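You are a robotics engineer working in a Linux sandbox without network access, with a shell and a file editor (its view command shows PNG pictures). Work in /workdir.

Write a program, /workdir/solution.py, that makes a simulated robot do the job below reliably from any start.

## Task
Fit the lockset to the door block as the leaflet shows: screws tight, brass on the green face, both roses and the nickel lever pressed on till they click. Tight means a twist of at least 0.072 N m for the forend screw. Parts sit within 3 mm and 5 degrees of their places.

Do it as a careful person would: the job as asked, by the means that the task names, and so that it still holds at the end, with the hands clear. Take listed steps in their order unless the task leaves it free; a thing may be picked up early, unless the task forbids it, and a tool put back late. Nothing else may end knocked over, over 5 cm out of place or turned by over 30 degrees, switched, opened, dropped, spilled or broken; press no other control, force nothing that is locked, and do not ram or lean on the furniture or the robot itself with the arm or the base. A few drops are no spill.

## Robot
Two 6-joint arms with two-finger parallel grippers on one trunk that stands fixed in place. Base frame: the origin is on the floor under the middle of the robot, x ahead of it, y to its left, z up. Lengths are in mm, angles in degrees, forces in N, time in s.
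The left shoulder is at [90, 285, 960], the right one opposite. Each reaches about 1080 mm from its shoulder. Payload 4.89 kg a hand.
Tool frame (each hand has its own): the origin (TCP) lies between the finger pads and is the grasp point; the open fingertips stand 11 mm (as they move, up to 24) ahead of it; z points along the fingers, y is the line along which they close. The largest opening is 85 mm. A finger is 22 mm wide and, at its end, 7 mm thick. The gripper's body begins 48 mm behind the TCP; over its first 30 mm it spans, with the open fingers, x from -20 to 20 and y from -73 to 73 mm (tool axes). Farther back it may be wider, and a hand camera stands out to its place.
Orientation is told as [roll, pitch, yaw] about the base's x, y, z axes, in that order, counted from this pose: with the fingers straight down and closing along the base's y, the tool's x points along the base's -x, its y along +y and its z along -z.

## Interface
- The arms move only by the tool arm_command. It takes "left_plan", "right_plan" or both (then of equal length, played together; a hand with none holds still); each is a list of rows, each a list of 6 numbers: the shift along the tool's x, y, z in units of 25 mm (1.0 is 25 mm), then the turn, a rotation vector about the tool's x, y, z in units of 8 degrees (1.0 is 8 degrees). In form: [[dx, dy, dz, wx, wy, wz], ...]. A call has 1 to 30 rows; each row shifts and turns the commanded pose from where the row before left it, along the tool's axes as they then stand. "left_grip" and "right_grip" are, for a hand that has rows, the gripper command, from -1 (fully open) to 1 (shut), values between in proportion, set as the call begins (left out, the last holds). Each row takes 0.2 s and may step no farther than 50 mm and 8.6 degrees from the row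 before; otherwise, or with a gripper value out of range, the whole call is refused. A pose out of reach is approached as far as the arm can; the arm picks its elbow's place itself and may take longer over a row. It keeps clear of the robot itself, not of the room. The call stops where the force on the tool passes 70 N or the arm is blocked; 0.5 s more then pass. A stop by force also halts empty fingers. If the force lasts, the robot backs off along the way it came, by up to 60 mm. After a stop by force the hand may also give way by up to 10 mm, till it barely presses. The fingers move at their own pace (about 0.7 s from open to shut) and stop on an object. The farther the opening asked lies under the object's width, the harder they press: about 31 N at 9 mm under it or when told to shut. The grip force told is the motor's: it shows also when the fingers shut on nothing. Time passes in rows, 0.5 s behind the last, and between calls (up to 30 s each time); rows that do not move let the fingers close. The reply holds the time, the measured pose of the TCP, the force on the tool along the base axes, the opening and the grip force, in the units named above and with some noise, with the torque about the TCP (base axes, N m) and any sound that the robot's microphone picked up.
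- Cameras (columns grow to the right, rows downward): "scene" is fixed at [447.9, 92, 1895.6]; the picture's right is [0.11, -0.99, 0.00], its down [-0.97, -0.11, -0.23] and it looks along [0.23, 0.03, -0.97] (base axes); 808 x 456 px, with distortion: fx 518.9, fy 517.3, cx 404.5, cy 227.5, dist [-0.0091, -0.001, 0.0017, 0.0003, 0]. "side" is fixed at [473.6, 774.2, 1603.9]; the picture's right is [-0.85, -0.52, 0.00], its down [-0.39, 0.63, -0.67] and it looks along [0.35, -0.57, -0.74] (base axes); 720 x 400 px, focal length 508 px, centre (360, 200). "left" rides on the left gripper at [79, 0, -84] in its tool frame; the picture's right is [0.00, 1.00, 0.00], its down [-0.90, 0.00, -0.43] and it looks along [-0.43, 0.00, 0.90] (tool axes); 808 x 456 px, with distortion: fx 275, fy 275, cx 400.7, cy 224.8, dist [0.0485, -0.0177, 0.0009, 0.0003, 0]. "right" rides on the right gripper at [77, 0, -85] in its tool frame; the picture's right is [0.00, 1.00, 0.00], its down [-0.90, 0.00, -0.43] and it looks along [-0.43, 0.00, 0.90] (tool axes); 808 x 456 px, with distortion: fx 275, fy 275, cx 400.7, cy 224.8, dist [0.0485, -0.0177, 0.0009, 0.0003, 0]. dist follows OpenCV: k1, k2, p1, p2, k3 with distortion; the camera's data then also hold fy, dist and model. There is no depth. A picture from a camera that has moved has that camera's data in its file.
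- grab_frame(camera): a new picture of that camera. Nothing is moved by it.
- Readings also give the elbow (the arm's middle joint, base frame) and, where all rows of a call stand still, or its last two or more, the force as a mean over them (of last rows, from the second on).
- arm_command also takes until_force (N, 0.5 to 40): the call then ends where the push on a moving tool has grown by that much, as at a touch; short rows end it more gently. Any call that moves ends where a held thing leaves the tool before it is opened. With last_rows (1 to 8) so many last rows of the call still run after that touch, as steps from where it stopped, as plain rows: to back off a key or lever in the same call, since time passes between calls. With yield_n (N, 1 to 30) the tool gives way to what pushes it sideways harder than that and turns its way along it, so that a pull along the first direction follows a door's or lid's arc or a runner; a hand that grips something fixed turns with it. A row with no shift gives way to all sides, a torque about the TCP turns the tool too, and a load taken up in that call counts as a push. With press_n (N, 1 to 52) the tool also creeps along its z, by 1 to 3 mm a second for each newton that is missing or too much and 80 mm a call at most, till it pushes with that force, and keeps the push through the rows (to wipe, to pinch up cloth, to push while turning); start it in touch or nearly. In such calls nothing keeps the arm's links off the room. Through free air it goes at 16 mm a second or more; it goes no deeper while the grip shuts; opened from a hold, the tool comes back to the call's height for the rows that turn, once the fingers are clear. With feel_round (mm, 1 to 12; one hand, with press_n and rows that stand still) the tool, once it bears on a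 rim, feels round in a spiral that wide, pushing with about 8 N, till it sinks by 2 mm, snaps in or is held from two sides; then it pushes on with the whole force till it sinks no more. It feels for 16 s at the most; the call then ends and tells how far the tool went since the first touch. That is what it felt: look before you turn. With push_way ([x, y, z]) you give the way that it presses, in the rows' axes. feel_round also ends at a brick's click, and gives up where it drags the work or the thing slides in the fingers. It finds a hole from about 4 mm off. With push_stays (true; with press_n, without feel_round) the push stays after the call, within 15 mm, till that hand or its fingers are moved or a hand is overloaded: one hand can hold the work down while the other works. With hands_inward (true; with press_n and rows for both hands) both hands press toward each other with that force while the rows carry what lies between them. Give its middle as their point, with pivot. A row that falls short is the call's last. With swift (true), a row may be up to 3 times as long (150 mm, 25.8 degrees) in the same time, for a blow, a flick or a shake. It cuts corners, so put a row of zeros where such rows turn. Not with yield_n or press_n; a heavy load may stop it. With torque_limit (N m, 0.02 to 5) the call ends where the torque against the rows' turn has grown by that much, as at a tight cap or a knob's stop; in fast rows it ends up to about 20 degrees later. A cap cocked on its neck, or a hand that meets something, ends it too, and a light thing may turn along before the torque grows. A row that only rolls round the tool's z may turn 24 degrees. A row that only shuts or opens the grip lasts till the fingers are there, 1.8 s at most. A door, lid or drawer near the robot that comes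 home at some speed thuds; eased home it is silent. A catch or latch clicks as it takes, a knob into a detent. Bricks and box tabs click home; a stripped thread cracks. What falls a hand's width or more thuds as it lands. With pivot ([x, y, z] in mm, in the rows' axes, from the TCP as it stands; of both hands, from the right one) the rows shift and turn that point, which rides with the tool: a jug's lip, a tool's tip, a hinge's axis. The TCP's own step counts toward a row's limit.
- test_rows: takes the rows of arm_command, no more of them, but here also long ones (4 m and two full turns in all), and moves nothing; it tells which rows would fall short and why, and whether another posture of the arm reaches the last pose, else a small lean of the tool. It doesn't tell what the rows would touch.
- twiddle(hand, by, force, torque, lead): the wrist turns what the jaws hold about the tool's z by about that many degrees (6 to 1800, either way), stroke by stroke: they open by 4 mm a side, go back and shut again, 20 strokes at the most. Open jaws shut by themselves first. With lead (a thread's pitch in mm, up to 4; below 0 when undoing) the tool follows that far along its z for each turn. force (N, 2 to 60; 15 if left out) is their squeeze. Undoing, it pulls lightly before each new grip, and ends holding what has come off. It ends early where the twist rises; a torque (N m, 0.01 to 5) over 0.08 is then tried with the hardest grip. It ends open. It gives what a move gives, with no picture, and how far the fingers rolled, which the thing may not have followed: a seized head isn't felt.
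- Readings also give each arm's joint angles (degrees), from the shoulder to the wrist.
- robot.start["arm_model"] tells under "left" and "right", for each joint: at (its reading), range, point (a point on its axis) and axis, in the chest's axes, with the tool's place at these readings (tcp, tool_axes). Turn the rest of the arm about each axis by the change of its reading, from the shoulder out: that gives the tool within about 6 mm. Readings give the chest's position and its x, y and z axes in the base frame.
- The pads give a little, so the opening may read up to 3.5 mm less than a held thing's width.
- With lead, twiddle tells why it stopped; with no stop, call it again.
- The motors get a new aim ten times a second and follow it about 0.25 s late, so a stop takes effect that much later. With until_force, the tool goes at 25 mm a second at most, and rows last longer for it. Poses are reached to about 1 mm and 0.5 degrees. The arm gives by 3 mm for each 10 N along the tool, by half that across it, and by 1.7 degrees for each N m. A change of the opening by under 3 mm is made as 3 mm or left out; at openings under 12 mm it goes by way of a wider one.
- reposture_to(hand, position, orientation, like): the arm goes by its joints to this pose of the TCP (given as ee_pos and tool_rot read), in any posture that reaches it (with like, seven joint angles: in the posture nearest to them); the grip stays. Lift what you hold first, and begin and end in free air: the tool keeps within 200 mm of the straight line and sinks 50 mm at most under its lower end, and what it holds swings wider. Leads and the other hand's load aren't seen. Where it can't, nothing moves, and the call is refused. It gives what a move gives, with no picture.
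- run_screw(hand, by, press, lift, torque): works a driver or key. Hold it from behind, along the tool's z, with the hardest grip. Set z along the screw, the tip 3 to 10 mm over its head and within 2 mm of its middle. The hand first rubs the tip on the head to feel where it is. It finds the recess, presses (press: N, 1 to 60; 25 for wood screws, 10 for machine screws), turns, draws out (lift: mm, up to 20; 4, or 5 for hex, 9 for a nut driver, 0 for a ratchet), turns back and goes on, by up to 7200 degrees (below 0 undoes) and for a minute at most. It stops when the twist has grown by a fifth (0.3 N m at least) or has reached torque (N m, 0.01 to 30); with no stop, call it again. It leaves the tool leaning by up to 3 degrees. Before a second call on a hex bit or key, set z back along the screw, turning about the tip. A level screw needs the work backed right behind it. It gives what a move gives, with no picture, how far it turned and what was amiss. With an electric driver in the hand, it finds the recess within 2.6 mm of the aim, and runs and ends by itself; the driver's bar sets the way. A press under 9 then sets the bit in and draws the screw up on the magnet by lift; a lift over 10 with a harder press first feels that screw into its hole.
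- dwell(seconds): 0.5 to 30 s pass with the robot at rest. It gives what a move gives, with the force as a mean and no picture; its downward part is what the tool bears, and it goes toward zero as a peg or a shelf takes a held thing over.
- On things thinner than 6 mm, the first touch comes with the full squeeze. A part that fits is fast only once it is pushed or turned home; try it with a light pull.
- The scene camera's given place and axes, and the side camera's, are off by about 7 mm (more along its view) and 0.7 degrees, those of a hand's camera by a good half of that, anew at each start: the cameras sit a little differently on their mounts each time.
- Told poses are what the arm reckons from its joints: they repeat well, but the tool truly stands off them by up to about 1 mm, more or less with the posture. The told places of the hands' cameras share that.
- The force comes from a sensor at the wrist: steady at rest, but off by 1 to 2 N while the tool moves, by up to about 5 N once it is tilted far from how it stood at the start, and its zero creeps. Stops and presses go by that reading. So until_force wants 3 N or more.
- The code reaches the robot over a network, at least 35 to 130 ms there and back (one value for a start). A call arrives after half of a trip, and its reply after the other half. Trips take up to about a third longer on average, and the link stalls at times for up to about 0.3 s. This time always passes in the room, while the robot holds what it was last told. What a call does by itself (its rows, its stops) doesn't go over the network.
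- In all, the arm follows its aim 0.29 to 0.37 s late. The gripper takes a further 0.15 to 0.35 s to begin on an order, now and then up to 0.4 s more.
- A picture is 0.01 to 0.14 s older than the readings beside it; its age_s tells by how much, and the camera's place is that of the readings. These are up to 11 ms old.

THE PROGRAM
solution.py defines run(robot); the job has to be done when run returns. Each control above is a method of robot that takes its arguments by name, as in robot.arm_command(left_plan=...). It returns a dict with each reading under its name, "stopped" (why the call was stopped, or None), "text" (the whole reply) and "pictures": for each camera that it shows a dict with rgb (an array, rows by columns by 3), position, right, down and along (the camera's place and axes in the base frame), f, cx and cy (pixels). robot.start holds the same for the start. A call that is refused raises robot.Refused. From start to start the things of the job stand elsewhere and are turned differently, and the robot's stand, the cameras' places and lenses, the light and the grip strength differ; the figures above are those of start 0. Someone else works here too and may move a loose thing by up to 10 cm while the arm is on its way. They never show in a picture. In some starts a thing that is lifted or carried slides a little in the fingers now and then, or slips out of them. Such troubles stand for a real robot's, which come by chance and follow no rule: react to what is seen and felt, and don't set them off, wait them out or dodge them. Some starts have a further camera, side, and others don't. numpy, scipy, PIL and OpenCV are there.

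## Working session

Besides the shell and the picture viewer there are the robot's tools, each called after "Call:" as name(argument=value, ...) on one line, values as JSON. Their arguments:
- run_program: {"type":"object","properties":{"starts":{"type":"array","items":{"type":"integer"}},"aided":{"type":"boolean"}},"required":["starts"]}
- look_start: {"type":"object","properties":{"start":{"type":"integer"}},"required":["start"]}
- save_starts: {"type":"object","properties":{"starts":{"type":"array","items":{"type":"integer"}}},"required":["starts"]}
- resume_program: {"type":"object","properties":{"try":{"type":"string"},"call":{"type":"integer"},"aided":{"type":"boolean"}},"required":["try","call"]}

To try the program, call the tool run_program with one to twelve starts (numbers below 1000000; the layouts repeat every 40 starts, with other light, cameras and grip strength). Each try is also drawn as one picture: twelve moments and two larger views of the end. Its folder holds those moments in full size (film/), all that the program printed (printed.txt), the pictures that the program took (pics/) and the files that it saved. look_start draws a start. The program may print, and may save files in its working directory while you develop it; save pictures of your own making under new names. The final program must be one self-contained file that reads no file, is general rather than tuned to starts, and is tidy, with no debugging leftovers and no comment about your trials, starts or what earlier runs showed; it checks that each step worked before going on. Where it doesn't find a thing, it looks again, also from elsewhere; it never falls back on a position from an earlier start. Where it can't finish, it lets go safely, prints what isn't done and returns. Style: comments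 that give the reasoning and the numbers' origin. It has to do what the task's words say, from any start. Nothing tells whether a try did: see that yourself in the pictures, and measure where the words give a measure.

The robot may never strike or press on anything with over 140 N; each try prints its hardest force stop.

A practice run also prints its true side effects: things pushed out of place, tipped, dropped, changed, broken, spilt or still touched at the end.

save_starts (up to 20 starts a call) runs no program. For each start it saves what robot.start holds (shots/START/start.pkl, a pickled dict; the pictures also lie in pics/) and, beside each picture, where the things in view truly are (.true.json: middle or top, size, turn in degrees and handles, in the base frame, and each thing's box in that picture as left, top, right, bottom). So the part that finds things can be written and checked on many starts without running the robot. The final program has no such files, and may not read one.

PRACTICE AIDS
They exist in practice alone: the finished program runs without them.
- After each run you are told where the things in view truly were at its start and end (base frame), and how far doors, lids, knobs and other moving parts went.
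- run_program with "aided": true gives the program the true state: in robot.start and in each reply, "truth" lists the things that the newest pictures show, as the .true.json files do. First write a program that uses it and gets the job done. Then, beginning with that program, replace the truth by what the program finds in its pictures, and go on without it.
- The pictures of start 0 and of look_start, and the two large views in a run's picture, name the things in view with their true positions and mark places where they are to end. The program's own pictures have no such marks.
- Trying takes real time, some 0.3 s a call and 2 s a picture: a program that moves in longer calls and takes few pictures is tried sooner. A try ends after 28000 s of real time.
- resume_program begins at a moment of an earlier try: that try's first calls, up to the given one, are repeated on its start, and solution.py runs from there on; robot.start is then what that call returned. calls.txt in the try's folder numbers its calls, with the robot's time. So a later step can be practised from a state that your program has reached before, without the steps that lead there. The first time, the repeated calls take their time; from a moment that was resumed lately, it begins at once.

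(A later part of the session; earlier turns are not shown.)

```bash
cd /workdir/src; cat p3_*.py p4_*.py
```

```text
# ---------------------------------------------------------------------------
# Seeing.  Polished metal takes any colour from its surroundings, so things are
# known by their outlines: first roughly, in pictures redrawn as seen from
# straight above, then exactly, by laying the solids' edges on the picture's.
# ---------------------------------------------------------------------------

FAINT = 1.0   # an edge this steep (Lab units a pixel; about three times the grain) counts half


class Picture:
    """A hand camera's picture, freed of distortion, and what of the robot stands in it."""

    def __init__(self, hand, shot, robot_solids):
        self.hand, self.robot_solids = hand, robot_solids
        self.told = self.pose = frame(shot["position"], shot["along"], shot["right"])
        self.lens = np.array([[shot["f"], 0, shot["cx"]], [0, shot.get("fy", shot["f"]), shot["cy"]], [0, 0, 1]])
        self.size = np.array(shot["rgb"].shape[1::-1])
        maps = cv2.initUndistortRectifyMap(self.lens, np.array(shot.get("dist", [0.0] * 5)), None, self.lens,
                                           tuple(self.size), cv2.CV_32FC1)
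        rgb = cv2.remap(shot["rgb"], *maps, cv2.INTER_CUBIC, borderMode=cv2.BORDER_REPLICATE)
        self.lab = cv2.GaussianBlur(cv2.cvtColor(np.float32(rgb / 255), cv2.COLOR_RGB2Lab), (0, 0), 0.6)
        self.glare = min(5 * float((rgb.min(2) > 248).mean()), 1.0)  # 1 where a fifth of it is plain white

    def project(self, points):
        """Pixels of points in the base frame, and whether they fall well inside the picture."""
        local = carry(inv(self.pose), points)
        pixels = (local @ self.lens.T)[:, :2] / np.maximum(local[:, 2:], 1.0)
        return pixels, (local[:, 2] > 20) & (pixels > 12).all(1) & (pixels < self.size - 12).all(1)

    def sample(self, pixels):
        """The Lab colours at a table of pixels."""
        return cv2.remap(self.lab, np.float32(pixels), None, cv2.INTER_LINEAR, borderMode=cv2.BORDER_REPLICATE)

    def lines(self, shape, pose, others):
        """Points, some 4 pixels apart, on those lines of a shape that are in sight; and their directions."""
        eye = self.pose[:3, 3]
        spacing = 2 ** (round(2 * math.log2(np.linalg.norm(pose[:3, 3] - eye) / 70)) / 2)
        points, ways = visible(shape, pose, eye, spacing)
        keep = self.project(points)[1]
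        keep[keep] = ~hidden(points[keep], eye, others + self.robot_solids)
        return points[keep], ways[keep]

    def uncovered(self, solids):
        """A mask of the pixels that show neither the robot nor these solids."""
        mask = np.zeros(self.size[::-1], np.float32)
        mask[8:-8, 12:-12] = 1
        for solid in self.robot_solids + solids:
            local = carry(inv(self.pose), outline(solid, self.pose[:3, 3], 8.0, ends=True)[0])
            local = local[local[:, 2] > 15]
            if len(local) > 2:
                hull = cv2.convexHull(np.int32((local @ self.lens.T)[:, :2] / local[:, 2:]))
                cv2.fillConvexPoly(mask, hull, 0)
        return cv2.erode(mask, np.ones((5, 5)))


@functools.cache
def section(width, length, corner, spacing, ends):
    """Points round a rounded rectangle, and the outline's direction there."""
    def shares(stretch):
        count = max(round(stretch / spacing), 2 * (stretch > 0))
        return np.linspace(0, 1, count + 1) if ends else (np.arange(count) + 0.5) / max(count, 1)

    centres = CORNERS * (np.array([width, length]) / 2 - corner)
    points, angles = [], []
    for k in range(4):
        here, there = centres[k], centres[(k + 1) % 4]
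        bend, side = shares(corner * math.pi / 2), shares(np.linalg.norm(there - here))
        points += [np.tile(here, (len(bend), 1)), here + side[:, None] * (there - here)]
        angles += [k + bend, np.full(len(side), k + 1)]
    angles = np.concatenate(angles) * math.pi / 2
    out = np.c_[np.cos(angles), np.sin(angles)]
    return np.concatenate(points) + corner * out, np.c_[-out[:, 1], out[:, 0]]


def outline(solid, eye, spacing, ends=False):
    """Points on a solid's edges, and where its sides turn away from the eye; and the lines' directions."""
    width, length, height = solid.size
    ring, ways = section(width, length, solid.corner, spacing, ends)
    levels = {-height / 2, height / 2}
    points = [np.c_[ring, np.full(len(ring), z)] for z in levels]
    ways = [np.c_[ways, np.zeros(len(ring))]] * len(levels)
    count, eye = round(height / spacing), carry(inv(solid.pose), eye)[:2]
    for signs in CORNERS if count else []:
        centre = signs * (solid.size[:2] / 2 - solid.corner)
        places, distance = [centre], np.linalg.norm(eye - centre)
        if solid.corner:
            angles = (math.atan2(*(eye - centre)[::-1])
                      + np.array([-1, 1]) * math.acos(solid.corner / max(distance, solid.corner)))
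            places = [centre + solid.corner * out for out in np.c_[np.cos(angles), np.sin(angles)]
                      if (out * signs > 0).all()]
        for place in places:
            points.append(np.c_[np.tile(place, (count, 1)), ((np.arange(count) + 0.5) / count - 0.5) * height])
            ways.append(np.tile(Z, (count, 1)))
    return carry(solid.pose, np.concatenate(points)), np.concatenate(ways) @ solid.pose[:3, :3].T


def hidden(points, eye, solids):
    """Which points the solids hide from the eye.  Each solid is taken as a prism of 16 sides."""
    angles = np.arange(16) * math.pi / 8
    normals = np.r_[np.c_[np.cos(angles), np.sin(angles), np.zeros(16)], [Z, -Z]]
    out = np.zeros(len(points), bool)
    rays = unit(points - eye)
    for solid in solids:
        to, radius = solid.pose[:3, 3] - eye, np.linalg.norm(solid.size) / 2
        near = np.flatnonzero(~out & (rays @ to > math.sqrt(max(to @ to - radius ** 2, 0)) - 1e6 * (to @ to < radius ** 2)))
        if len(near):
            limits = np.abs(normals) @ (solid.size / 2 - solid.corner * (X + Y)) - 0.12
            limits[:16] += 0.98 * solid.corner
            back = inv(solid.pose)
            a, b = carry(back, points[near]) @ normals.T - limits, carry(back, eye) @ normals.T - limits
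            crossing = a / np.where(a == b, 1e-9, a - b)
            enter = np.where(a > 0, np.where(b > 0, 2, crossing), 0).max(1)
            out[near] = enter < np.where(b > 0, crossing, 1).min(1, where=a <= 0, initial=1)
    return out


def visible(shape, pose, eye, spacing):
    """Points on those lines of a shape that it does not hide itself, and their directions."""
    solids = shape.at(pose)
    lines = [(*outline(s, eye, spacing), 0 * Z) for s in solids]
    for mark in (m.at(pose) for m in shape.marks):
        if unit(eye - mark.pose[:3, 3]) @ mark.pose[:3, 2] > 0.25:
            lines.append((*outline(mark, eye, spacing), 4 * mark.pose[:3, 2]))  # it may lie in a recess
    keep = ~hidden(np.concatenate([points + lift for points, _, lift in lines]), eye, solids)
    return [np.concatenate([line[k] for line in lines])[keep] for k in (0, 1)]


class Edges:
    """The edges that pictures show across the lines of a shape at a supposed pose."""

    def __init__(self, shape, pose, pictures, others, axes, spread, most):
        """A step of the pose is counted in these axes, in units of spread.

        Edges are sought as far off as such steps reach, but most pixels at the most.
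        """
        offsets = np.arange(-most - 1, most + 2.0)
        slopes, steepness = [], []
        for picture in pictures:
            points, ways = picture.lines(shape, pose, others)
            if not len(points):
                continue
            pixels = picture.project(points)[0]
            along = unit(picture.project(points + 0.1 * ways)[0] - pixels)
            across = np.c_[-along[:, 1], along[:, 0]]
            colours = np.mean([picture.sample((pixels + k * along)[:, None] + offsets[:, None] * across[:, None])
                               for k in (-1.2, 0, 1.2)], 0)
            steepness.append(np.linalg.norm(np.gradient(colours, axis=1), axis=2))
            local = carry(inv(picture.pose), points)
            pull = np.c_[across, -(across * local[:, :2]).sum(1) / local[:, 2]] * picture.lens[0, 0] / local[:, 2:]
            pull = pull @ picture.pose[:3, :3].T @ axes[:3, :3]
            slopes.append(np.c_[pull, np.cross(carry(inv(axes), points), pull) * math.pi / 180] * spread)
        self.slopes = np.concatenate(slopes or [np.zeros((0, 6))])   # pixels across the line for each step
        steepness = np.concatenate(steepness or [np.zeros((0, len(offsets)))])
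        before, peak, after = steepness[:, :-2], steepness[:, 1:-1], steepness[:, 2:]
        self.strength = np.where((peak > before) & (peak >= after), peak ** 2 / (peak ** 2 + FAINT ** 2), 0)
        self.at = offsets[1:-1] + np.clip((before - after) / 2 / np.minimum(before + after - 2 * peak, -1e-6), -1, 1)

    def nearness(self, step, blur):
        off = self.at - (self.slopes @ step)[:, None]
        return self.strength * np.exp(-0.5 * (off / blur) ** 2), off

    def best_step(self, so_far, scale):
        """The step that lays the most lines on edges: drawn by lot, ever nearer round the best ones."""
        rng, most = np.random.default_rng(0), self.at.shape[1] // 2
        some = rng.permutation(len(self.at))[:500]
        steps = np.r_[np.zeros((1, 6)), rng.normal(0, scale, (1500, 6))]
        reach = np.median(np.linalg.norm(self.slopes, axis=1)) * scale
        for share in (0.3, 0.15, 0.07, 0.03):
            blur = max(reach * share * 0.7, 0.8)
            table = np.zeros((len(some), 2 * most + 3), np.float32)
            for k in range(-math.ceil(2 * blur), math.ceil(2 * blur) + 1):
                np.maximum(table, cv2.warpAffine(np.float32(self.strength[some]), np.float32([[1, 0, k + 1], [0, 1, 0]]),
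                                                 table.shape[::-1]) * math.exp(-0.5 * (k / blur) ** 2), out=table)
            columns = np.clip(np.rint(steps @ self.slopes[some].T).astype(int) + most + 1, 0, 2 * most + 2)
            worth = (table[np.arange(len(some)), columns].mean(1) * min(len(self.at), 150) / 2
                     - 0.5 * ((so_far + steps) ** 2).sum(1))
            best = steps[np.argsort(-worth)[:20]]
            steps = np.r_[best, np.repeat(best, 30, 0) + rng.normal(0, scale * share, (600, 6))]
        return best[0]

    def settle(self, so_far, step):
        """Least squares from a good step on.  Returns the step, and how firmly the edges hold it."""
        for blur in (1.5, 1.2, 1.0, 0.8, 0.8, 0.8):
            weights, off = self.nearness(step, blur)
            weights /= weights.sum(1, keepdims=True) + 0.25
            firmness = self.slopes.T * weights.sum(1) @ self.slopes
            step = step + np.linalg.solve(firmness + np.eye(6), self.slopes.T @ (weights * off).sum(1) - so_far - step)
        return step, firmness


Fit = collections.namedtuple("Fit", "pose share count doubt")


def fit(shape, pose, pictures, spread, others=(), axes=None):
    """Lay a shape's lines on the pictures' edges.

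    spread tells how far it may be from pose: along and about the given axes, or else its own.
    The result tells the share of its lines' points that lie on an edge, their count, and
    the covariance that is left.
    """
    axes = pose if axes is None else axes
    spread, total, start = np.array(spread, float), np.zeros(6), inv(axes) @ pose
    for scale, most in ((1.0, 30), (0.3, 10), (0, 5)):
        edges = Edges(shape, pose, pictures, list(others), axes @ shift(total[:3] * spread[:3]), spread, most)
        if len(edges.at) < 8:
            return Fit(pose, 0.0, 0, np.diag(spread ** 2))
        step, firmness = edges.settle(total, edges.best_step(total, scale) if scale else np.zeros(6))
        total += step
        pose = axes @ pose_of(total * spread) @ start
    return Fit(pose, edges.nearness(step, 1.0)[0].max(1).mean(), len(edges.at),
               np.linalg.inv(firmness + np.eye(6)) * np.outer(spread, spread))


def sharpness(height, squared_distance):
    """What a view of a level surface is worth: a near and steep one the most."""
    return (height ** 2 / squared_distance) ** 1.5 * np.minimum(400 ** 2 / squared_distance, 2)


class Overhead:
    """Pictures redrawn as seen from straight above, and blended, for a patch of the table."""

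    def __init__(self, pictures, corner, size, others, cell=2.0):
        """The patch begins at the pose corner and spans size along that pose's x and y."""
        self.views = [(picture, picture.uncovered(list(others))) for picture in pictures]
        self.corner, self.cell, self.cells = corner, cell, tuple(int(length / cell) for length in size)

    def blend(self, height, measure):
        """The mean of measure(colours) over the pictures, for the plane this high above the table."""
        plane = self.corner @ shift(0, 0, height)
        total, weights = 0, 0.01
        for picture, uncovered in self.views:
            local = inv(picture.pose) @ plane
            warp = picture.lens @ local[:3, [0, 1, 3]] * [self.cell, self.cell, 1]
            colours, free = (cv2.warpPerspective(layer, warp, self.cells, flags=cv2.INTER_LINEAR | cv2.WARP_INVERSE_MAP)
                             for layer in (picture.lab, uncovered))
            x, y = np.meshgrid(*[np.arange(count, dtype=np.float32) for count in self.cells], sparse=True)
            eye = np.float32(inv(local)[:3, 3])
            squared = (x * self.cell - eye[0]) ** 2 + (y * self.cell - eye[1]) ** 2 + eye[2] ** 2
            ahead = warp[2, 0] * x + warp[2, 1] * y + warp[2, 2] > 0
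            weight = (free > 0.99) * ahead * sharpness(eye[2], squared) * (1 - 0.9 * picture.glare)
            total, weights = total + measure(colours) * weight[..., None], weights + weight
        return np.float32(total / weights[..., None])

    @staticmethod
    def grain(colours):
        """How plainly each pixel lies on an edge, as a vector at twice the edge's angle."""
        colours = cv2.GaussianBlur(colours, (0, 0), 0.7)
        x, y = (cv2.Sobel(colours, -1, *order, scale=1 / 8) for order in ((1, 0), (0, 1)))
        xx, yy, xy = (cv2.transform(a * b, np.ones((1, 3))) for a, b in ((x, x), (y, y), (x, y)))
        return np.dstack([yy - xx, -2 * xy]) / (xx + yy + (1.5 * FAINT) ** 2)[..., None]

    def peaks(self, worth, count):
        """Rows and columns of the highest separate peaks."""
        rows, columns = np.nonzero((worth == maximum_filter(worth, round(24 / self.cell))) & (worth > 0))
        best = np.argsort(-worth[rows, columns])[:count]
        return zip(rows[best], columns[best])

    def search(self, shape, rest, count, yaws=(0, 360)):
        """The likeliest poses of a shape that lies on the table as in rest, but anywhere and turned anyhow."""
        middle = carry(rest, shape.middle) * (X + Y)
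        rest = shift(-middle) @ rest
        points, ways = visible(shape, rest, 1e5 * Z, 4.0)
        keep = np.random.default_rng(0).permutation(np.flatnonzero(np.abs(ways[:, 2]) < 0.7))
        layers = np.rint(points[keep, 2] / 16)
        keep = keep[[(layers == layer).mean() > 0.12 for layer in layers]][:64]
        points, angles = points[keep], np.arctan2(ways[keep, 1], ways[keep, 0])
        layers, radius = np.rint(points[:, 2] / 16), np.linalg.norm(points[:, :2], axis=1).max()
        stride = 1 + round(radius / 120)   # a large thing may be sought in larger steps
        cell, answers = self.cell * stride, {}
        rim = math.ceil(radius / cell) + 1
        for layer in set(layers):
            grain = self.blend(points[layers == layer, 2].mean(), self.grain)
            answers[layer] = [np.pad(cv2.dilate(np.maximum(grain @ np.float32([math.cos(a), math.sin(a)]), 0),
                                                np.ones((2 * stride + 1,) * 2))[::stride, ::stride], rim)
                              for a in np.arange(8) * math.pi / 4]
        height, width = grain[::stride, ::stride].shape[:2]
        best, best_yaw = np.zeros((2, height, width), np.float32)
        turns = len(shape.twins) if abs(rest[2, 2]) > 0.9 else 1
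        for yaw in np.arange(*yaws, min(100 * cell / radius, 15) * turns) / turns:
            offsets = np.rint(carry(turn(Z, yaw), points)[:, :2] / cell).astype(int) + rim
            bins = np.rint((angles + math.radians(yaw)) * 8 / math.pi).astype(int) % 8
            worth = np.zeros_like(best)
            for layer, k, (column, row) in zip(layers, bins, offsets):
                worth += answers[layer][k][row:row + height, column:column + width]
            best_yaw[worth > best] = yaw
            np.maximum(best, worth, out=best)
        return [self.corner @ shift(column * cell, row * cell, 0) @ turn(Z, best_yaw[row, column]) @ rest
                for row, column in self.peaks(best, count)]


def yellowness(shape, pose, pictures, others):
    """How much yellower than the table round it a thing is, where it shows most: glare hides brass."""
    points = carry(pose, shape.balls[:, :3])
    around = points.mean(0) + np.random.default_rng(0).uniform(-70, 70, (80, 3)) * (X + Y)
    values = [0.0]
    for picture in pictures:
        seen = picture.project(points)[1] & ~hidden(points, picture.pose[:3, 3], others + picture.robot_solids)
        if seen.mean() > 0.6:
            inside, outside = (picture.sample(picture.project(p)[0][None])[0, :, 2] for p in (points[seen], around))
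            values.append(np.percentile(inside, 70) - np.percentile(outside, 35))
    return max(values)


def best_views(shape, pose, pictures, others, count=4):
    """The pictures that show a thing largest and least hidden."""
    points = carry(pose, shape.balls[::1 + len(shape.balls) // 40, :3])
    worth = [(p.project(points)[1] & ~hidden(points, p.pose[:3, 3], others + p.robot_solids)).mean() ** 2
             * (1 - 0.6 * p.glare) / np.linalg.norm(points.mean(0) - p.pose[:3, 3]) for p in pictures]
    return [pictures[k] for k in np.argsort(worth)[::-1][:count] if worth[k] > 0.3 * max(worth)]


def fit_lying(shape, pose, pictures, others, off=4.0, askew=0.4):
    """Fit a thing that lies on the table, up to about off millimetres from pose."""
    radius = np.linalg.norm(shape.balls[:, :3] - shape.middle, axis=1).max() + 5
    yaw = 0.01 if len(shape.twins) > 2 and abs(pose[2, 2]) > 0.9 else min(70 * off / radius, 15)
    return fit(shape, pose, best_views(shape, pose, pictures, others), (off, off, 0.3 + askew, askew, askew, yaw),
               others, shift(carry(pose, shape.middle)))


def calibrate(pictures, door):
    """The door's pose, and how each hand's camera really sits, from many views of the door.

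    A camera is off its told place by some 4 mm and half a degree, and the hand
    itself by up to 1 mm in each posture.
    """
    sights = []
    for picture in pictures:
        seen = fit(DOOR, door, [picture], (6, 6, 6, 0.8, 0.8, 1.2))
        if seen.share > 0.55 and seen.count > 250:
            weight = inv(np.linalg.cholesky(4 * seen.doubt + np.diag([0.4] * 3 + [0.06] * 3) ** 2))
            sights.append((picture, inv(picture.pose) @ seen.pose, weight))

    def unpack(x):
        return door @ shift(x[:3]) @ turn(Z, x[3]), dict(zip(HANDS, (pose_of(x[4:10]), pose_of(x[10:]))))

    def misfit(x):
        pose, mounts = unpack(x)
        return np.concatenate([weight @ step_of(inv(pose) @ picture.told @ mounts[picture.hand] @ seen)
                               for picture, seen, weight in sights]
                              + [x[4:] / (([5] * 3 + [0.5] * 3) * 2), [(pose[2, 3] - TABLE - DOOR_HEIGHT) / 0.5]])

    door, mounts = unpack(least_squares(misfit, np.zeros(16), loss="soft_l1", f_scale=1.5).x)
    for picture in pictures:
        picture.pose = picture.told @ mounts[picture.hand]
    return door, mounts, [picture.hand for picture, _, _ in sights]


def candidates(shape, rests, pictures, others, patch, brass=None, yaws=(0, 360)):
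    """The places on a patch (a corner and a size) where a thing may lie, the likeliest first."""
    overhead = Overhead(pictures, *patch, others, 1.5 if shape is SCREW else 2.0)
    solid, found = Solids(others), []
    for rest in rests:
        poses = overhead.search(shape, rest, 6, yaws)
        if shape is SCREW or len(shape.twins) == 1 and yaws == (0, 360):
            # From above, one end may be taken for the other.
            middles = [carry(pose, shape.middle) for pose in poses[:3]]
            poses += [shift(middle) @ turn(Z, 180) @ shift(-middle) @ pose for middle, pose in zip(middles, poses)]
        for pose in poses:
            seen = fit_lying(shape, pose, pictures, others, 4.0 if shape is not LEAFLET else 10.0)
            apart_from_others = solid.distance(carry(seen.pose, shape.balls[:, :3])).min() > 0
            if seen.share > 0.3 and apart_from_others and (brass is None or brass == (yellowness(
                    shape, seen.pose, best_views(shape, seen.pose, pictures, others), others) > 12)):
                found.append(seen)
    return sorted(found, key=lambda seen: -seen.share)

# ---------------------------------------------------------------------------
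# Moving without touching anything.
# ---------------------------------------------------------------------------

# The trunk and the beam that bears the arms, and the table as an endless slab.
FIXED = [bar((0, 0, 0), (0, 0, 1050), 400), box((-150, 180), (-500, 500), (700, 900)),
         box((250, 3000), (-3000, 3000), (0, TABLE))]
JOINT_COST = np.array([1.6, 1.6, 1.2, 0.8, 0.8, 0.5])  # about how far a degree moves things


def arm_balls(hand, joints, tool_balls):
    """Centres (for each row of joints) and radii of the balls of an arm and its hand."""
    points, tool = forward(hand, joints)
    return (np.concatenate([LINK_WEIGHTS @ points, carry(tool, tool_balls[:, :3])], 1),
            np.r_[LINK_RADII + 8, tool_balls[:, 3]])


class Space:
    """What one arm, with these balls riding on its tool, has to keep clear of."""

    def __init__(self, hand, tool_balls, solids, other=None):
        self.hand, self.tool_balls, self.solids, self.other = hand, tool_balls, Solids(solids), other

    def clearance(self, joints, grasping=False):
        """The narrowest gap for each row of joint angles; negative where it touches.

        In a grasp the fingers are placed far more exactly than the rest, so their gaps
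        then count several times over.
        """
        centres, radii = arm_balls(self.hand, joints, self.tool_balls)
        first = 7  # the upper arm stays far from everything but the other arm
        gaps = self.solids.distance(centres[:, first:]) - radii[first:]
        if grasping:
            gaps[:, len(LINK_RADII) - first:][:, :FINGER_BALLS] *= 10
        gap = gaps.min(1)
        riding = len(LINK_RADII)
        own = np.linalg.norm(centres[:, riding:, None] - centres[:, None, 2:LONG_LINKS:2], axis=-1)
        gap = np.minimum(gap, (own - radii[riding:, None] - radii[2:LONG_LINKS:2]).min((1, 2)) + 10)
        if self.other is not None:
            between = cdist(centres.reshape(-1, 3), self.other[:, :3]) - self.other[:, 3]
            gap = np.minimum(gap, (between.min(1).reshape(len(centres), -1) - radii).min(1))
        return gap

    def route(self, start, goal, berth=18.0):
        """Joint angles to pass through from start to goal, or None.

        The shortest way through a cloud of postures is sought, and its legs are
        only tested when they come up.  The berth narrows toward the two ends as
        far as these themselves are hemmed in.
        """
        ends = np.array([start, goal])
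        end_gap, end_tool = self.clearance(ends), forward(self.hand, ends)[1]

        def free(joints):
            away = cdist(forward(self.hand, joints)[1][:, :3, 3], end_tool[:, :3, 3])
            return self.clearance(joints) >= np.minimum(berth, (end_gap - 1.5 + 0.15 * away).min(1))

        def leg_free(a, b):
            count = math.ceil(np.abs((b - a) * JOINT_COST).max() / 2.0) + 2
            return free(np.linspace(a, b, count)).all()

        if leg_free(start, goal):
            return ends
        rng = np.random.default_rng(0)
        lifted = joints_for(self.hand, np.array([
            shift(-inward, 0, up) @ tool @ shift(0, 0, -back) for tool in end_tool
            for up, back, inward in ((0, 50, 0), (60, 0, 0), (60, 50, 20), (130, 0, 30),
                                     (130, 60, 60), (220, 40, 120), (60, 120, 100))]))
        for spread in (12, 30):
            cloud = start + rng.uniform(-0.1, 1.1, (150, 6)) * (goal - start) + rng.normal(0, spread, (150, 6))
            nodes = np.r_[lifted, cloud - [0, 10, 0, 0, 0, 0]]
            nodes = nodes[leeway(nodes) > 0]
            nodes = np.r_[ends, nodes[free(nodes)]]
            cost = cdist(nodes * JOINT_COST, nodes * JOINT_COST) + 3
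            tested = set()
            for _ in range(250):
                length, before = dijkstra(cost, indices=0, return_predecessors=True)
                if not np.isfinite(length[1]):
                    break
                path = [1]
                while path[0]:
                    path.insert(0, before[path[0]])
                for a, b in zip(path, path[1:]):
                    if (a, b) not in tested and not leg_free(nodes[a], nodes[b]):
                        cost[a, b] = cost[b, a] = 0
                        break
                    tested.add((a, b))
                else:
                    return nodes[path]
        return None


class Arms:
    """The robot's controls, in poses."""

    def __init__(self, robot):
        self.robot, self.now = robot, robot.start

    def call(self, control, **arguments):
        try:
            reply = getattr(self.robot, control)(**arguments)
        except self.robot.Refused as refusal:
            raise Trouble(f"the robot refused {control}: {refusal}") from refusal
        self.now = {**self.now, **reply}
        return reply

    def tool(self, hand):
        pose = shift(self.now[hand + "_ee_pos"])
        pose[:3, :3] = Rotation.from_euler("xyz", self.now[hand + "_tool_rot"], degrees=True).as_matrix() @ TOOL_DOWN
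        return pose

    def joints(self, hand):
        return np.delete(np.array(self.now[hand + "_joint angles"], float), 2)

    def opening(self, hand):
        return self.now[hand + "_opening"]

    def force(self, hand):
        return np.array(self.now[hand + "_contact_force"], float)

    def play(self, hand, poses, opening=None, still=1, **options):
        """Send the tool through these poses, one row each.  Returns why it stopped, or None."""
        poses = [self.tool(hand), *poses]
        rows = [(step_of(inv(a) @ b) / [25, 25, 25, 8, 8, 8]).tolist() for a, b in zip(poses, poses[1:])]
        rows += [[0.0] * 6] * still
        if opening is not None:
            options[hand + "_grip"] = float(np.clip(1 - 2 * opening / 85, -1, 1))
        for first in range(0, len(rows), 30):
            stopped = self.call("arm_command", **{hand + "_plan": rows[first:first + 30]}, **options)["stopped"]
            if stopped:
                return stopped
        return None

    def grip(self, hand, opening):
        self.play(hand, [], opening)
        return self.opening(hand)

    def straight(self, hand, pose, step=20.0, **options):
        distance, angle = apart(self.tool(hand), pose)
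        count = max(1, math.ceil(distance / step), math.ceil(angle / 6))
        return self.play(hand, line(self.tool(hand), pose, count), **options)

    def follow(self, hand, path, opening=None):
        """Go through these joint angles, in rows as long as the robot takes them."""
        poses = []
        start = joints_for(hand, self.tool(hand))
        for a, b in zip([start, *path[1:-1]], path[1:]):
            count = max(1, math.ceil(np.abs(b - a).max() / 8))
            while True:
                leg = forward(hand, np.linspace(a, b, count + 1))[1]
                steps = np.array([apart(p, q) for p, q in zip(leg, leg[1:])])
                excess = (steps / [45, 8]).max()
                if excess <= 1:
                    break
                count = math.ceil(count * excess)
            poses += list(leg[1:])
        return self.play(hand, poses, opening, still=2)
```

```bash
cd /workdir/src; cat p5_*.py p6_*.py; cat ../tmp/pl.py; cat e_8.py
```

```text
# ---------------------------------------------------------------------------
# Choosing hands and grasps.  A pose's "ease" is the smaller of the degrees left
# to a joint's end and a like figure for the gap to the nearest obstacle.
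# ---------------------------------------------------------------------------

EASY = 22.0       # more ease than this is no better
NO_WAY = -99.0
BACK = 40.0       # how far behind a grasp the straight approach begins
LIFT = 45.0       # how far a part is lifted straight up: the lock stands 32 mm deep in its block
AHEAD = 10.0      # how far before its stroke a part is brought to the door
PARKED = {hand: frame((430, side * 520, 1090), -Z, -X) for hand, side in zip(HANDS, (1, -1))}


def poses_at(places, turns):
    poses = np.tile(np.eye(4), (len(places), 1, 1))
    poses[:, :3, :3], poses[:, :3, 3] = turns.as_matrix(), places
    return poses


def yawed(degrees):
    return Rotation.from_rotvec(np.outer(degrees, Z), degrees=True)


def gaps(shape, poses, solids):
    """How far a shape keeps from these solids at each of these poses."""
    balls = shape.balls[::1 + len(shape.balls) // 60]
    return (Solids(solids).distance(carry(poses, balls[:, :3])) - balls[:, 3]).min(-1)


class Cell(Arms):
    """The arms among the things on the table."""

    def __init__(self, robot):
        super().__init__(robot)
        self.parts, self.furniture = make_parts(), make_furniture()
        self.door = None
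        self.backing = None       # the hand that is pressing on something, and must stay
        self.unknown = 275.0      # how high the things stand that have not been found yet
        self.rng = np.random.default_rng(1)

    def held(self, hand):
        return next((part for part in self.parts + self.furniture if part.hand == hand), None)

    def busy(self, hand):
        return hand == self.backing or self.held(hand) is not None

    def where(self, part):
        return self.tool(part.hand) @ inv(part.grasp.pose) if part.hand else part.pose

    def things(self, but=None):
        """The solids of the door and of all that is known to be on the table or in a hand."""
        solids = [] if but is DOOR else DOOR.at(self.door @ shift(0, 0, -1))  # the forend lies sunk in it
        for part in self.parts + self.furniture:
            if part is not but and self.where(part) is not None and not (but is DOOR and part.fitted):
                solids += part.shape.at(self.where(part))
        return solids

    def solids(self, but=None):
        """Everything that stands still.  What is not fast to the door counts 1.5 mm larger all round."""
        solids = list(FIXED)
        if self.unknown:
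            solids.append(box((450, 1600), (-1200, 1200), (TABLE, TABLE + self.unknown)))
        if self.door is not None:
            solids += DOOR.at(self.door) + [WALL.at(self.door)]
        for part in self.parts + self.furniture:
            if part is not but and part.pose is not None:
                more = 0 if part.fitted else 1.5
                solids += [Solid(s.pose, s.size + 2 * more, s.corner + more) for s in part.shape.at(part.pose)]
        return solids

    def riding(self, hand, opening=None):
        """The balls of a hand and of what it holds, in the tool's axes."""
        balls, part = hand_balls(self.opening(hand) if opening is None else opening), self.held(hand)
        if part:
            own = part.shape.balls
            balls = np.r_[balls, np.c_[carry(inv(part.grasp.pose), own[:, :3]), own[:, 3]]]
        return balls

    def bulk(self, hand, tool=None):
        """The balls of a whole arm, in the base frame: as it stands, or with its tool at this pose."""
        centres, radii = arm_balls(hand, self.joints(hand) if tool is None else joints_for(hand, tool), self.riding(hand))
        return np.c_[centres[0], radii]

    def move(self, hand, tool, opening=None):
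        """Take a hand to a pose by a free way; the other one makes room if it can and must."""
        goal, other = joints_for(hand, tool), OTHER[hand]
        if leeway(goal) < -2:
            raise NoWay(f"a pose is out of the {hand} arm's reach")
        balls = self.riding(hand)
        if opening is not None:
            balls = np.r_[balls, hand_balls(opening)[:FINGER_BALLS + 12]]
        while True:
            space = Space(hand, balls, self.solids(), self.bulk(other))
            path = space.route(self.joints(hand), goal) if space.clearance(goal)[0] > -4 else None
            if path is not None:
                break
            if self.busy(other) or self.parked(other) or tool is PARKED[hand]:
                raise NoWay(f"there is no free way for the {hand} hand")
            self.move(other, PARKED[other])
        stopped = self.follow(hand, path, opening)
        if stopped:
            raise Trouble(f"the {hand} hand was stopped on its way: {stopped}")

    def parked(self, hand):
        return apart(self.tool(hand), PARKED[hand])[0] < 30

    def park(self, hand):
        """Take a hand out of the way, if it is free to go."""
        if not self.parked(hand) and not self.busy(hand):
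            self.move(hand, PARKED[hand])

    def ease(self, hand, ways, opening, solids, other=None):
        """The ease of each of many ways; a way is a row of tool poses that are passed in turn."""
        joints = joints_for(hand, ways)
        ease = np.minimum(leeway(joints).min(1), EASY)
        ease[np.nan_to_num(np.abs(np.diff(joints, axis=1))).max((1, 2), initial=0) > 40] = NO_WAY
        space = Space(hand, hand_balls(opening), solids, other) if ease.max() > 0 else None
        for k in range(ways.shape[1]):
            left = np.flatnonzero(ease > 0)
            if len(left):
                gap = space.clearance(joints[left, k], grasping=True)
                ease[left] = np.minimum(ease[left], np.where(gap > 0, 4 + 2 * gap, NO_WAY))
        return np.where(ease > 0, ease, NO_WAY)

    def pick_ease(self, hand, grasp, poses, solids):
        """The ease of taking a part in this grasp from each of these poses."""
        tools = poses @ grasp.pose
        ways = np.stack([tools @ shift(0, 0, -BACK), tools @ shift(0, 0, -BACK / 2), tools, shift(0, 0, LIFT) @ tools], 1)
        return self.ease(hand, ways, grasp.opening, solids)

    def homes(self, part):
        return self.door @ part.home @ part.shape.twins

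    def fit_ease(self, hand, part, grasp, solids):
        """The ease of putting a held part home, for each of its twin poses there."""
        homes = self.homes(part)
        ways = np.stack([homes @ shift(0, 0, out) @ grasp.pose for out in (part.stroke + AHEAD, part.stroke / 2, 0.5)]
                        + [homes @ grasp.pose @ shift(0, 0, -BACK)], 1)
        return self.ease(hand, ways, grasp.opening, solids)

    def meeting(self, part, hands, grasps, solids):
        """The best pose at which a part may pass from a giver to a taker, with its ease.

        It is sought low over the table and well inside its edge, in case the part should fall.
        """
        places = np.random.default_rng(1).uniform((-150, -450, -120), (150, 450, 170), (4000, 3))
        poses = self.door @ poses_at(places, Rotation.random(len(places), random_state=1)) @ shift(-part.shape.middle)
        risk = 0.03 * (places[:, 2] + 120) + 0.06 * np.maximum(-70 - places[:, 0], 0)
        ways = [np.stack([poses @ g.pose, poses @ g.pose @ shift(0, 0, -BACK)], 1) for g in grasps]
        ease = np.minimum(np.min([leeway(joints_for(hand, way)).min(1) for hand, way in zip(hands, ways)], 0), EASY)
        best = [k for k in np.argsort(risk - ease)[:100] if ease[k] > 0]
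        if not best:
            return NO_WAY, None
        ease = np.min([self.ease(hand, way[best], g.opening, solids) for hand, way, g in zip(hands, ways, grasps)], 0)
        ease[gaps(part.shape, poses[best], solids) < 30] = NO_WAY
        for k, its_ease in sorted(zip(best, ease), key=lambda pair: risk[pair[0]] - pair[1])[:8]:
            bulks = [arm_balls(hand, joints_for(hand, way[k]), hand_balls(g.opening)) for hand, way, g in zip(hands, ways, grasps)]
            links = len(LINK_RADII)
            between = min((cdist(a[0][0, :links], b[0][back]) - a[1][:links, None] - b[1]).min()
                          for a, b in (bulks, bulks[::-1]) for back in (0, 1))
            if its_ease > 0 and between > 8:
                return its_ease - risk[k] / 2, poses[k]
        return NO_WAY, None

    @staticmethod
    @functools.cache
    def agree(a, b):
        """Whether two hands can hold a part in these grasps at once, and come and go."""
        for me, it in ((a, b), (b, a)):
            still, moving = hand_balls(it.width), hand_balls(me.opening)
            for back in (0, BACK / 2, BACK):
                between = cdist(carry(me.pose @ shift(0, 0, -back), moving[:, :3]), carry(it.pose, still[:, :3]))
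                if (between - moving[:, 3:] - still[:, 3]).min() < 3:
                    return False
        return True

    def picks(self, part, pose, solids):
        """For each hand and grasp that can take a part lying at pose: the ease, and the best twin of that pose."""
        picks, poses = {}, pose @ part.shape.twins
        for hand, grasp in itertools.product(HANDS, part.grasps):
            ease = self.pick_ease(hand, grasp, poses, solids)
            if ease.max() > 0:
                picks[hand, grasp] = ease.max(), poses[ease.argmax()]
        return picks

    def chain(self, part, pose=None):
        """The best row of (hand, grasp, pose) steps that ends in a grasp fit to put the part home.

        The first step takes it from where it lies, or would lie at pose, or else tells how
        it is held; each further one is a handover.  Returns the chain's worth, and the chain.
        """
        solids, grasps = self.solids(but=part), list(part.grasps)
        if part.hand and pose is None:
            first = {(part.hand, part.grasp): (EASY, self.where(part))}
            grasps.append(part.grasp)
        else:
            first = self.picks(part, part.pose if pose is None else pose, solids)
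        last = {(hand, grasp): self.fit_ease(hand, part, grasp, solids).max()
                for hand in part.fitters for grasp in grasps if grasp.fits}
        last = {step: ease for step, ease in last.items() if ease > 0}

        # Each handover is a chance to drop the part, and costs about half of all the ease there is.
        chains = [((a,), min(first[a][0], last[a])) for a in first if a in last]
        if max([ease for _, ease in chains], default=0) < EASY / 2 and part.shape is not SCREW:
            for a, c in itertools.product(first, last):
                ease = min(first[a][0], last[c])
                if c[1] is part.grasp:
                    continue
                if a[0] != c[0]:
                    chains += [((a, c), ease)] * self.agree(a[1], c[1])
                else:
                    chains += [((a, (OTHER[a[0]], b), c), ease) for b in part.grasps
                               if self.agree(a[1], b) and self.agree(b, c[1])]

        def worth(steps, ease):
            return ease - 10 * (len(steps) - 1) - sum(grasp.cost for _, grasp in steps)

        best, met = (-math.inf, None), {}
        for steps, ease in sorted(chains, key=lambda chain: -worth(*chain)):
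            if worth(steps, ease) <= best[0] + 2 or (len(met) > 25 and best[1]) or len(met) > 150:
                break
            poses = [first[steps[0]][1]]
            for a, b in zip(steps, steps[1:]):
                if ease > 0 and (a, b) not in met:
                    met[a, b] = self.meeting(part, (a[0], b[0]), (a[1], b[1]), solids)
                if ease > 0:
                    ease = min(ease, met[a, b][0])
                    poses.append(met[a, b][1])
            if ease > 0 and worth(steps, ease) > best[0]:
                best = worth(steps, ease), [(*step, pose) for step, pose in zip(steps, poses)]
        return best

    def places(self, part):
        """Free poses on the table at which a held part can be laid down, the easiest first."""
        count, solids = 1500, self.solids(but=part)
        spots = self.rng.uniform((-130, -420, -DOOR_HEIGHT), (150, 420, -DOOR_HEIGHT), (count, 3))
        rests = np.array([rest for rest in part.rests if rest is not LOCK_IN_BLOCK])
        poses = (self.door @ poses_at(spots, yawed(self.rng.uniform(0, 360, count))) @ self.rng.choice(rests, count)
                 @ self.rng.choice(part.shape.twins, count))
        room = gaps(part.shape, poses, self.things(but=part))
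        poses, room = poses[room > 30], room[room > 30]
        ease = self.pick_ease(part.hand, part.grasp, poses, solids)
        return [poses[k] for k in np.argsort(-ease - np.minimum(room, 100) / 10) if ease[k] > 0]

    def presses(self, part, hand, other=None):
        """The easiest way for a hand to press a fitted part toward the door with its fingertips.

        Returns the ease, the tool's pose as it touches, and the fingers' opening.
        """
        if part.shape is ROSE:
            height, opening, rolls = ROSE_HEIGHT, 22, np.arange(0, 360, 15)   # on both sides of the hole
        elif part.shape is LOCK:
            height, opening, rolls = 0, 0, (0, 180)                           # between the bolts
        else:
            height, opening, rolls = 55.4, 0, (0, 20, 40, 140, 160, 180, 200, 220, 320, 340)  # across the handle
        grasps = [pinch((0, 0, height), turn(Z, roll)[:3, 1], -Z, tilt, 0, opening)
                  for roll in rolls for tilt in (-70, -58, -45, -30, -15, 0, 15, 30, 45, 58, 70)]
        touches = self.door @ part.home @ np.array([grasp.pose for grasp in grasps])
        out = (self.door @ part.home)[:3, 2]
        ways = np.stack([shift(out * distance) @ touches for distance in (2, 20, 38)], 1)
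        ease = self.ease(hand, ways, opening, self.solids(but=part), other)
        best = (ease - [2 * grasp.cost for grasp in grasps]).argmax()
        return ease[best], touches[best], opening

    def shove(self, part, goals, cost):
        """The best way to slide a thing over the table to one of these poses: hand, tool pose and goal."""
        solids, things = self.solids(but=part), self.things(but=part)
        # It need not keep farther from the others than it is now.
        least = min(gaps(part.shape, part.pose[None], things)[0] - 1.5, 6)
        free = [k for k in np.argsort(cost)[:400] if gaps(part.shape, line(part.pose, goals[k], 5), things).min() > least][:25]
        best = -math.inf, None
        for hand, grasp, twin in itertools.product(HANDS, part.grasps, part.shape.twins) if free else ():
            ease = self.pick_ease(hand, grasp, (part.pose @ twin)[None], solids)[0]
            if ease > 0:
                ease = np.minimum(ease, self.pick_ease(hand, grasp, goals[free] @ twin, solids))
                worth = np.where(ease > 0, np.minimum(ease, 14) - grasp.cost - cost[free], -np.inf)
                if worth.max() > best[0]:
                    best = worth.max(), (hand, grasp, twin, goals[free[worth.argmax()]])
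        if best[1] is None:
            raise NoWay(f"the {part.name} cannot be slid")
        return best[1]

    def sweep(self, part):
        """The solids that a part passes through on its way home."""
        return [s for out in np.arange(0, part.stroke + AHEAD + 8, 8) for s in part.shape.at(self.door @ part.home @ shift(0, 0, out))]

    def near(self, pose, most):
        """Many poses on the table round this one, and how far off each is: a degree counts as a millimetre."""
        count = 3000
        steps = self.rng.normal(0, most / 2.5, (count, 3)) * (X + Y) * self.rng.uniform(0, 1, (count, 1))
        yaws = self.rng.uniform(-20, 20, count) * self.rng.uniform(0, 1, count)
        return shift(pose[:3, 3]) @ poses_at(steps, yawed(yaws)) @ shift(-pose[:3, 3]) @ pose, np.linalg.norm(steps, axis=1) + np.abs(yaws)


# ---------------------------------------------------------------------------
# Looking about.
# ---------------------------------------------------------------------------

def camera_turns():
    """Many ways to hold a camera that looks level or downward along its z."""
    turns = np.tile(np.eye(4), (4000, 1, 1))
    turns[:, :3, :3] = Rotation.random(len(turns), random_state=2).as_matrix()
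    return turns[turns[:, 2, 2] < 0.1]


CAMERA_TURNS = camera_turns()
# The spots where a loose part may lie within the arms' reach, in the door's axes.
TABLE_SPOTS = np.array([(x, y, 5 - DOOR_HEIGHT) for x in range(-185, 260, 30) for y in range(-555, 560, 30)], float)


class Eyes(Cell):
    """The arms as bearers of cameras."""

    def __init__(self, robot):
        super().__init__(robot)
        self.pictures = []
        self.mounts = {hand: np.eye(4) for hand in HANDS}   # from each camera's told place to its true one
        self.glare = dict.fromkeys(HANDS, 0.0)
        self.lenses = {}                                     # each camera's told place in its tool's axes
        for hand in HANDS:
            shot = robot.start["pictures"].get(hand) or self.call("grab_frame", camera=hand)["pictures"][hand]
            self.lenses[hand] = inv(self.tool(hand)) @ frame(shot["position"], shot["along"], shot["right"])

    def arm(self, hand):
        return arm_solids(hand, self.joints(hand), self.tool(hand), self.opening(hand))

    def snap(self, hand):
        shot = self.call("grab_frame", camera=hand)["pictures"][hand]
        picture = Picture(hand, shot, self.arm("left") + self.arm("right"))
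        picture.pose = picture.told @ self.mounts[hand]
        self.glare[hand] += (picture.glare - self.glare[hand]) / 3
        self.pictures = self.pictures[-29:] + [picture]
        return picture

    def look(self, hands, points, distance, way=-Z, unlike=(), but=None):
        """Take a picture of these points with one of these hands.

        It is taken from about this far, as nearly along way as can be, and from
        another side than the pictures in unlike.  but is the part that they lie on.
        """
        views = []
        for hand in hands:
            other, opening = OTHER[hand], self.opening(hand) if self.held(hand) else 85
            farther = np.repeat([1, 1.3, 1.7], len(CAMERA_TURNS))
            aims = np.tile(CAMERA_TURNS, (3, 1, 1))
            aims[:, :3, 3] = points.mean(0) - aims[:, :3, 2] * distance * farther[:, None]
            cameras = aims @ turn(X, -11)   # the fingers stand in the picture's lower part
            tools = cameras @ inv(self.lenses[hand])
            joints = joints_for(hand, tools)
            worth = (aims[:, :3, 2] @ unit(way) - 0.5 * np.log(farther) - 0.5 * self.glare[hand]
                     - np.nan_to_num(np.abs(joints - self.joints(hand)) @ JOINT_COST) / 2500)
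            for picture in unlike:
                alike = aims[:, :3, 2] @ unit(points.mean(0) - picture.pose[:3, 3])
                worth -= 0.4 * np.exp(8 * (alike - 1)) + 0.06 * cameras[:, :3, 0] @ picture.pose[:3, 0] / len(unlike)
            order = [k for k in np.argsort(-worth) if leeway(joints[k]) > 8][:400]
            if not order:
                continue
            busy = self.held(other) or other == self.backing
            space = Space(hand, self.riding(hand, opening), self.solids(), self.bulk(other) if busy else None)
            others = self.things(but) + (self.arm(other) if busy else [])
            for k in np.array(order)[space.clearance(joints[order]) > 15][:30]:
                local = carry(inv(cameras[k]), points)
                seen = (np.abs(local[:, :2]) < local[:, 2:] * (1.3, 0.75)).all(1) & ~hidden(
                    points, cameras[k][:3, 3], others + [s.at(tools[k]) for s in hand_solids(opening)])
                views.append((worth[k] + 1.5 * seen.mean(), hand, tools[k], opening))
        for _, hand, tool, opening in sorted(views, key=lambda view: -view[0])[:4]:
            try:
                if not self.held(OTHER[hand]) and OTHER[hand] != self.backing:
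                    self.park(OTHER[hand])
                self.move(hand, tool, None if self.held(hand) else opening)
                return self.snap(hand)
            except NoWay:
                continue
        raise NoWay("no camera can be brought to a place with a view")

    def explore(self, pictures, tried):
        """Look at the spot of the table that these pictures show worst, and that is not among tried."""
        spots, others = carry(self.door, TABLE_SPOTS), self.things()
        shown = np.where(Solids(others).distance(spots) < 12, np.inf, np.abs(TABLE_SPOTS[:, 1]) / 2000)
        for picture in pictures:
            eye = picture.pose[:3, 3]
            seen = picture.project(spots)[1] & ~hidden(spots, eye, others + picture.robot_solids)
            shown += seen * sharpness(eye[2] - TABLE, ((spots - eye) ** 2).sum(1)) * (1 - 0.8 * picture.glare)
        for spot in tried:
            shown += 0.7 * (np.linalg.norm(spots - spot, axis=1) < 120)
        tried.append(spots[shown.argmin()])
        near = (np.linalg.norm(spots - tried[-1], axis=1) < 130) & (shown < shown.min() + 0.4)
        pictures.append(self.look(HANDS, spots[near], 400))

    def find_door(self):
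        """Look down on the table from high up, and from further places until the door is seen."""
        for count, (hand, y) in enumerate((("left", 200), ("right", -80), ("left", 480), ("right", -350),
                                           ("left", -50), ("right", 200))):
            self.move(hand, frame((620, y, 1140), -Z, -X) @ turn(Y, -12), 85)
            self.snap(hand)
            if count:
                overhead = Overhead(self.pictures, shift(420, -600, TABLE), (800, 1400), [])
                fits = [fit(DOOR, pose @ turn(Z, half), [picture], (8, 8, 5, 0.7, 0.7, 3))
                        for pose in overhead.search(DOOR, shift(0, 0, DOOR_HEIGHT), 3) for half in (0, 180)
                        for picture in best_views(DOOR, pose, self.pictures, [], 2)]
                best = max(fits, key=lambda seen: seen.share * min(seen.count, 300))
                if best.share > 0.7 and best.count > 250:
                    return frame((*best.pose[:2, 3], TABLE + DOOR_HEIGHT), Z, best.pose[:3, 0])
        raise Trouble("the door block is not to be seen")

    def survey(self):
        """Find the door, calibrate the cameras on it, and take pictures of all the table."""
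        self.door = self.find_door()
        points = carry(self.door, [(x, y, z) for x in (-125, 0, 125) for y in (-25, 25) for z in (2, -110)])
        for hand in HANDS:
            taken = []
            for distance in (300, 380, 300, 380):
                taken.append(self.look([hand], points, distance, unlike=taken))
        for _ in range(2):
            self.door, self.mounts, _ = calibrate(self.pictures, self.door)
        pictures, tried = list(self.pictures), []
        for _ in range(6):
            self.explore(pictures, tried)
from v import *
import v
for f in ('p4_motion','p5_plan'): exec(compile(open(f'/workdir/src/{f}.py').read(),f'/workdir/src/{f}.py','exec'))
from t4 import lever_pose
LAY=pickle.load(open('layouts.pkl','rb'))
class R_:
    def __init__(s,k): s.start=pickle.load(open(f'/workdir/shots/{k}/start.pkl','rb'))
def setup(k):
    D,T=LAY[k]
    if k==22: D=shift(720,-20,900)
    b=Cell(R_(k)); b.door=D; b.unknown=0; at=lambda t,z,dy=0: shift(*t['centre'][:2],z)@turn(Z,t['yaw']+dy)
    P=b.parts; F=b.furniture
    P[0].pose=at(T['mortise lock'][0],810.8,90); F[2].pose=at(T['mortise lock'][0],720,90)
    for p,t in zip(P[1:3],T['forend screw']): p.pose=at(t,720,SY)@p.rests[0]@shift(0,0,12); p.pose[2,3]=720+p.rests[0][2,3]
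    P[3].pose=at(T['nickel rose'][0],720); P[5].pose=at(T['brass rose'][0],720); P[4].pose=at(T['thumbturn cylinder'][0],766,90)
    for p,br in ((P[6],1),(P[7],0)): t=T[p.name][0]; p.pose=lever_pose(t['centre'],t['yaw'],br)
    F[0].pose=at(T['leaflet'][0],720,90)@shift(-96,0,0) if 'leaflet' in T else D@shift(225,250,-180)
    t=T.get('electric cross screwdriver',[None])[0]
    if t: F[1].pose=at(t,720,180)@shift(-42,0,0)
    F[3].pose=at(T['drilled block'][0],720) if 'drilled block' in T else D@shift(-90,-180,-180)@turn(Z,90)
    return b
SY=0
if __name__=='__main__':
  for k in [int(a) for a in sys.argv[1:]]:
    b=setup(k); out=f'{k}:'; t0=time.time(); blk=b.furniture[2]
    for i,p in enumerate(b.parts):
        if i==6:
            old=blk.pose; goals,cost=b.near(old,200); ok=gaps(blk.shape,goals,b.sweep(p))>6
            if gaps(blk.shape,old[None],b.sweep(p))[0]<4:
                try: h,g,tw,goal=b.shove(blk,goals[ok],cost[ok]/5); out+=f' [blk {h[0]} {apart(old,goal)[0]:.0f},{apart(old,goal)[1]:.0f}]'; blk.pose=goal
                except NoWay: out+=' [blk NOWAY]'
        if i==7: p.fitters=('right',)
        w,ch=b.chain(p)
        out+=f" {i}"+(''.join(s[0][0] for s in ch)+f'{w:.0f}' if ch else f"NONE({len(b.picks(p,p.pose,b.solids(p)))})")
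        p.pose=b.homes(p)[0]; p.fitted=True
        if i in (3,5): out+=f"p{max(b.presses(p,h)[0] for h in HANDS):.0f}"
        if i==6 and apart(old,blk.pose)[0]>30:
            goals,cost=b.near(old,40)
            try: h,g,tw,goal=b.shove(blk,goals,cost/5); out+=f' [back {h[0]} {apart(old,goal)[0]:.0f}]'; blk.pose=goal
            except NoWay: out+=' [back NOWAY]'
    out+=f" P{b.presses(b.parts[6],'left')[0]:.0f},{b.presses(b.parts[7],'right')[0]:.0f}"
    print(out,f'{time.time()-t0:.0f}s',flush=True)
import pickle,time
np.set_printoptions(precision=1,suppress=True,linewidth=200)
class Ex(Eyes):
    shots=[]; truths={}
    def snap(s,h):
        p=super().snap(h); s.shots.append((h,s.now['pictures'][h],p.robot_solids))
        for t in s.now['truth']:
            L=s.truths.setdefault(t['name'],[])
            if t['name']!='forend screw': L.clear()
            if all(np.linalg.norm(np.subtract(t['centre'],u['centre']))>3 for u in L): L.append(t)
        return p
def run(robot):
    b=Ex(robot); t=time.process_time()
    try: b.survey()
    except Trouble as e: print('TROUBLE',e)
    print(step_of(b.door),len(b.shots),b.now['time'],time.process_time()-t)
    pickle.dump(([(h,s,[(x.pose,x.size,x.corner) for x in sol]) for h,s,sol in b.shots],b.truths,b.door,b.mounts),open('survey2.pkl','wb'))
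```

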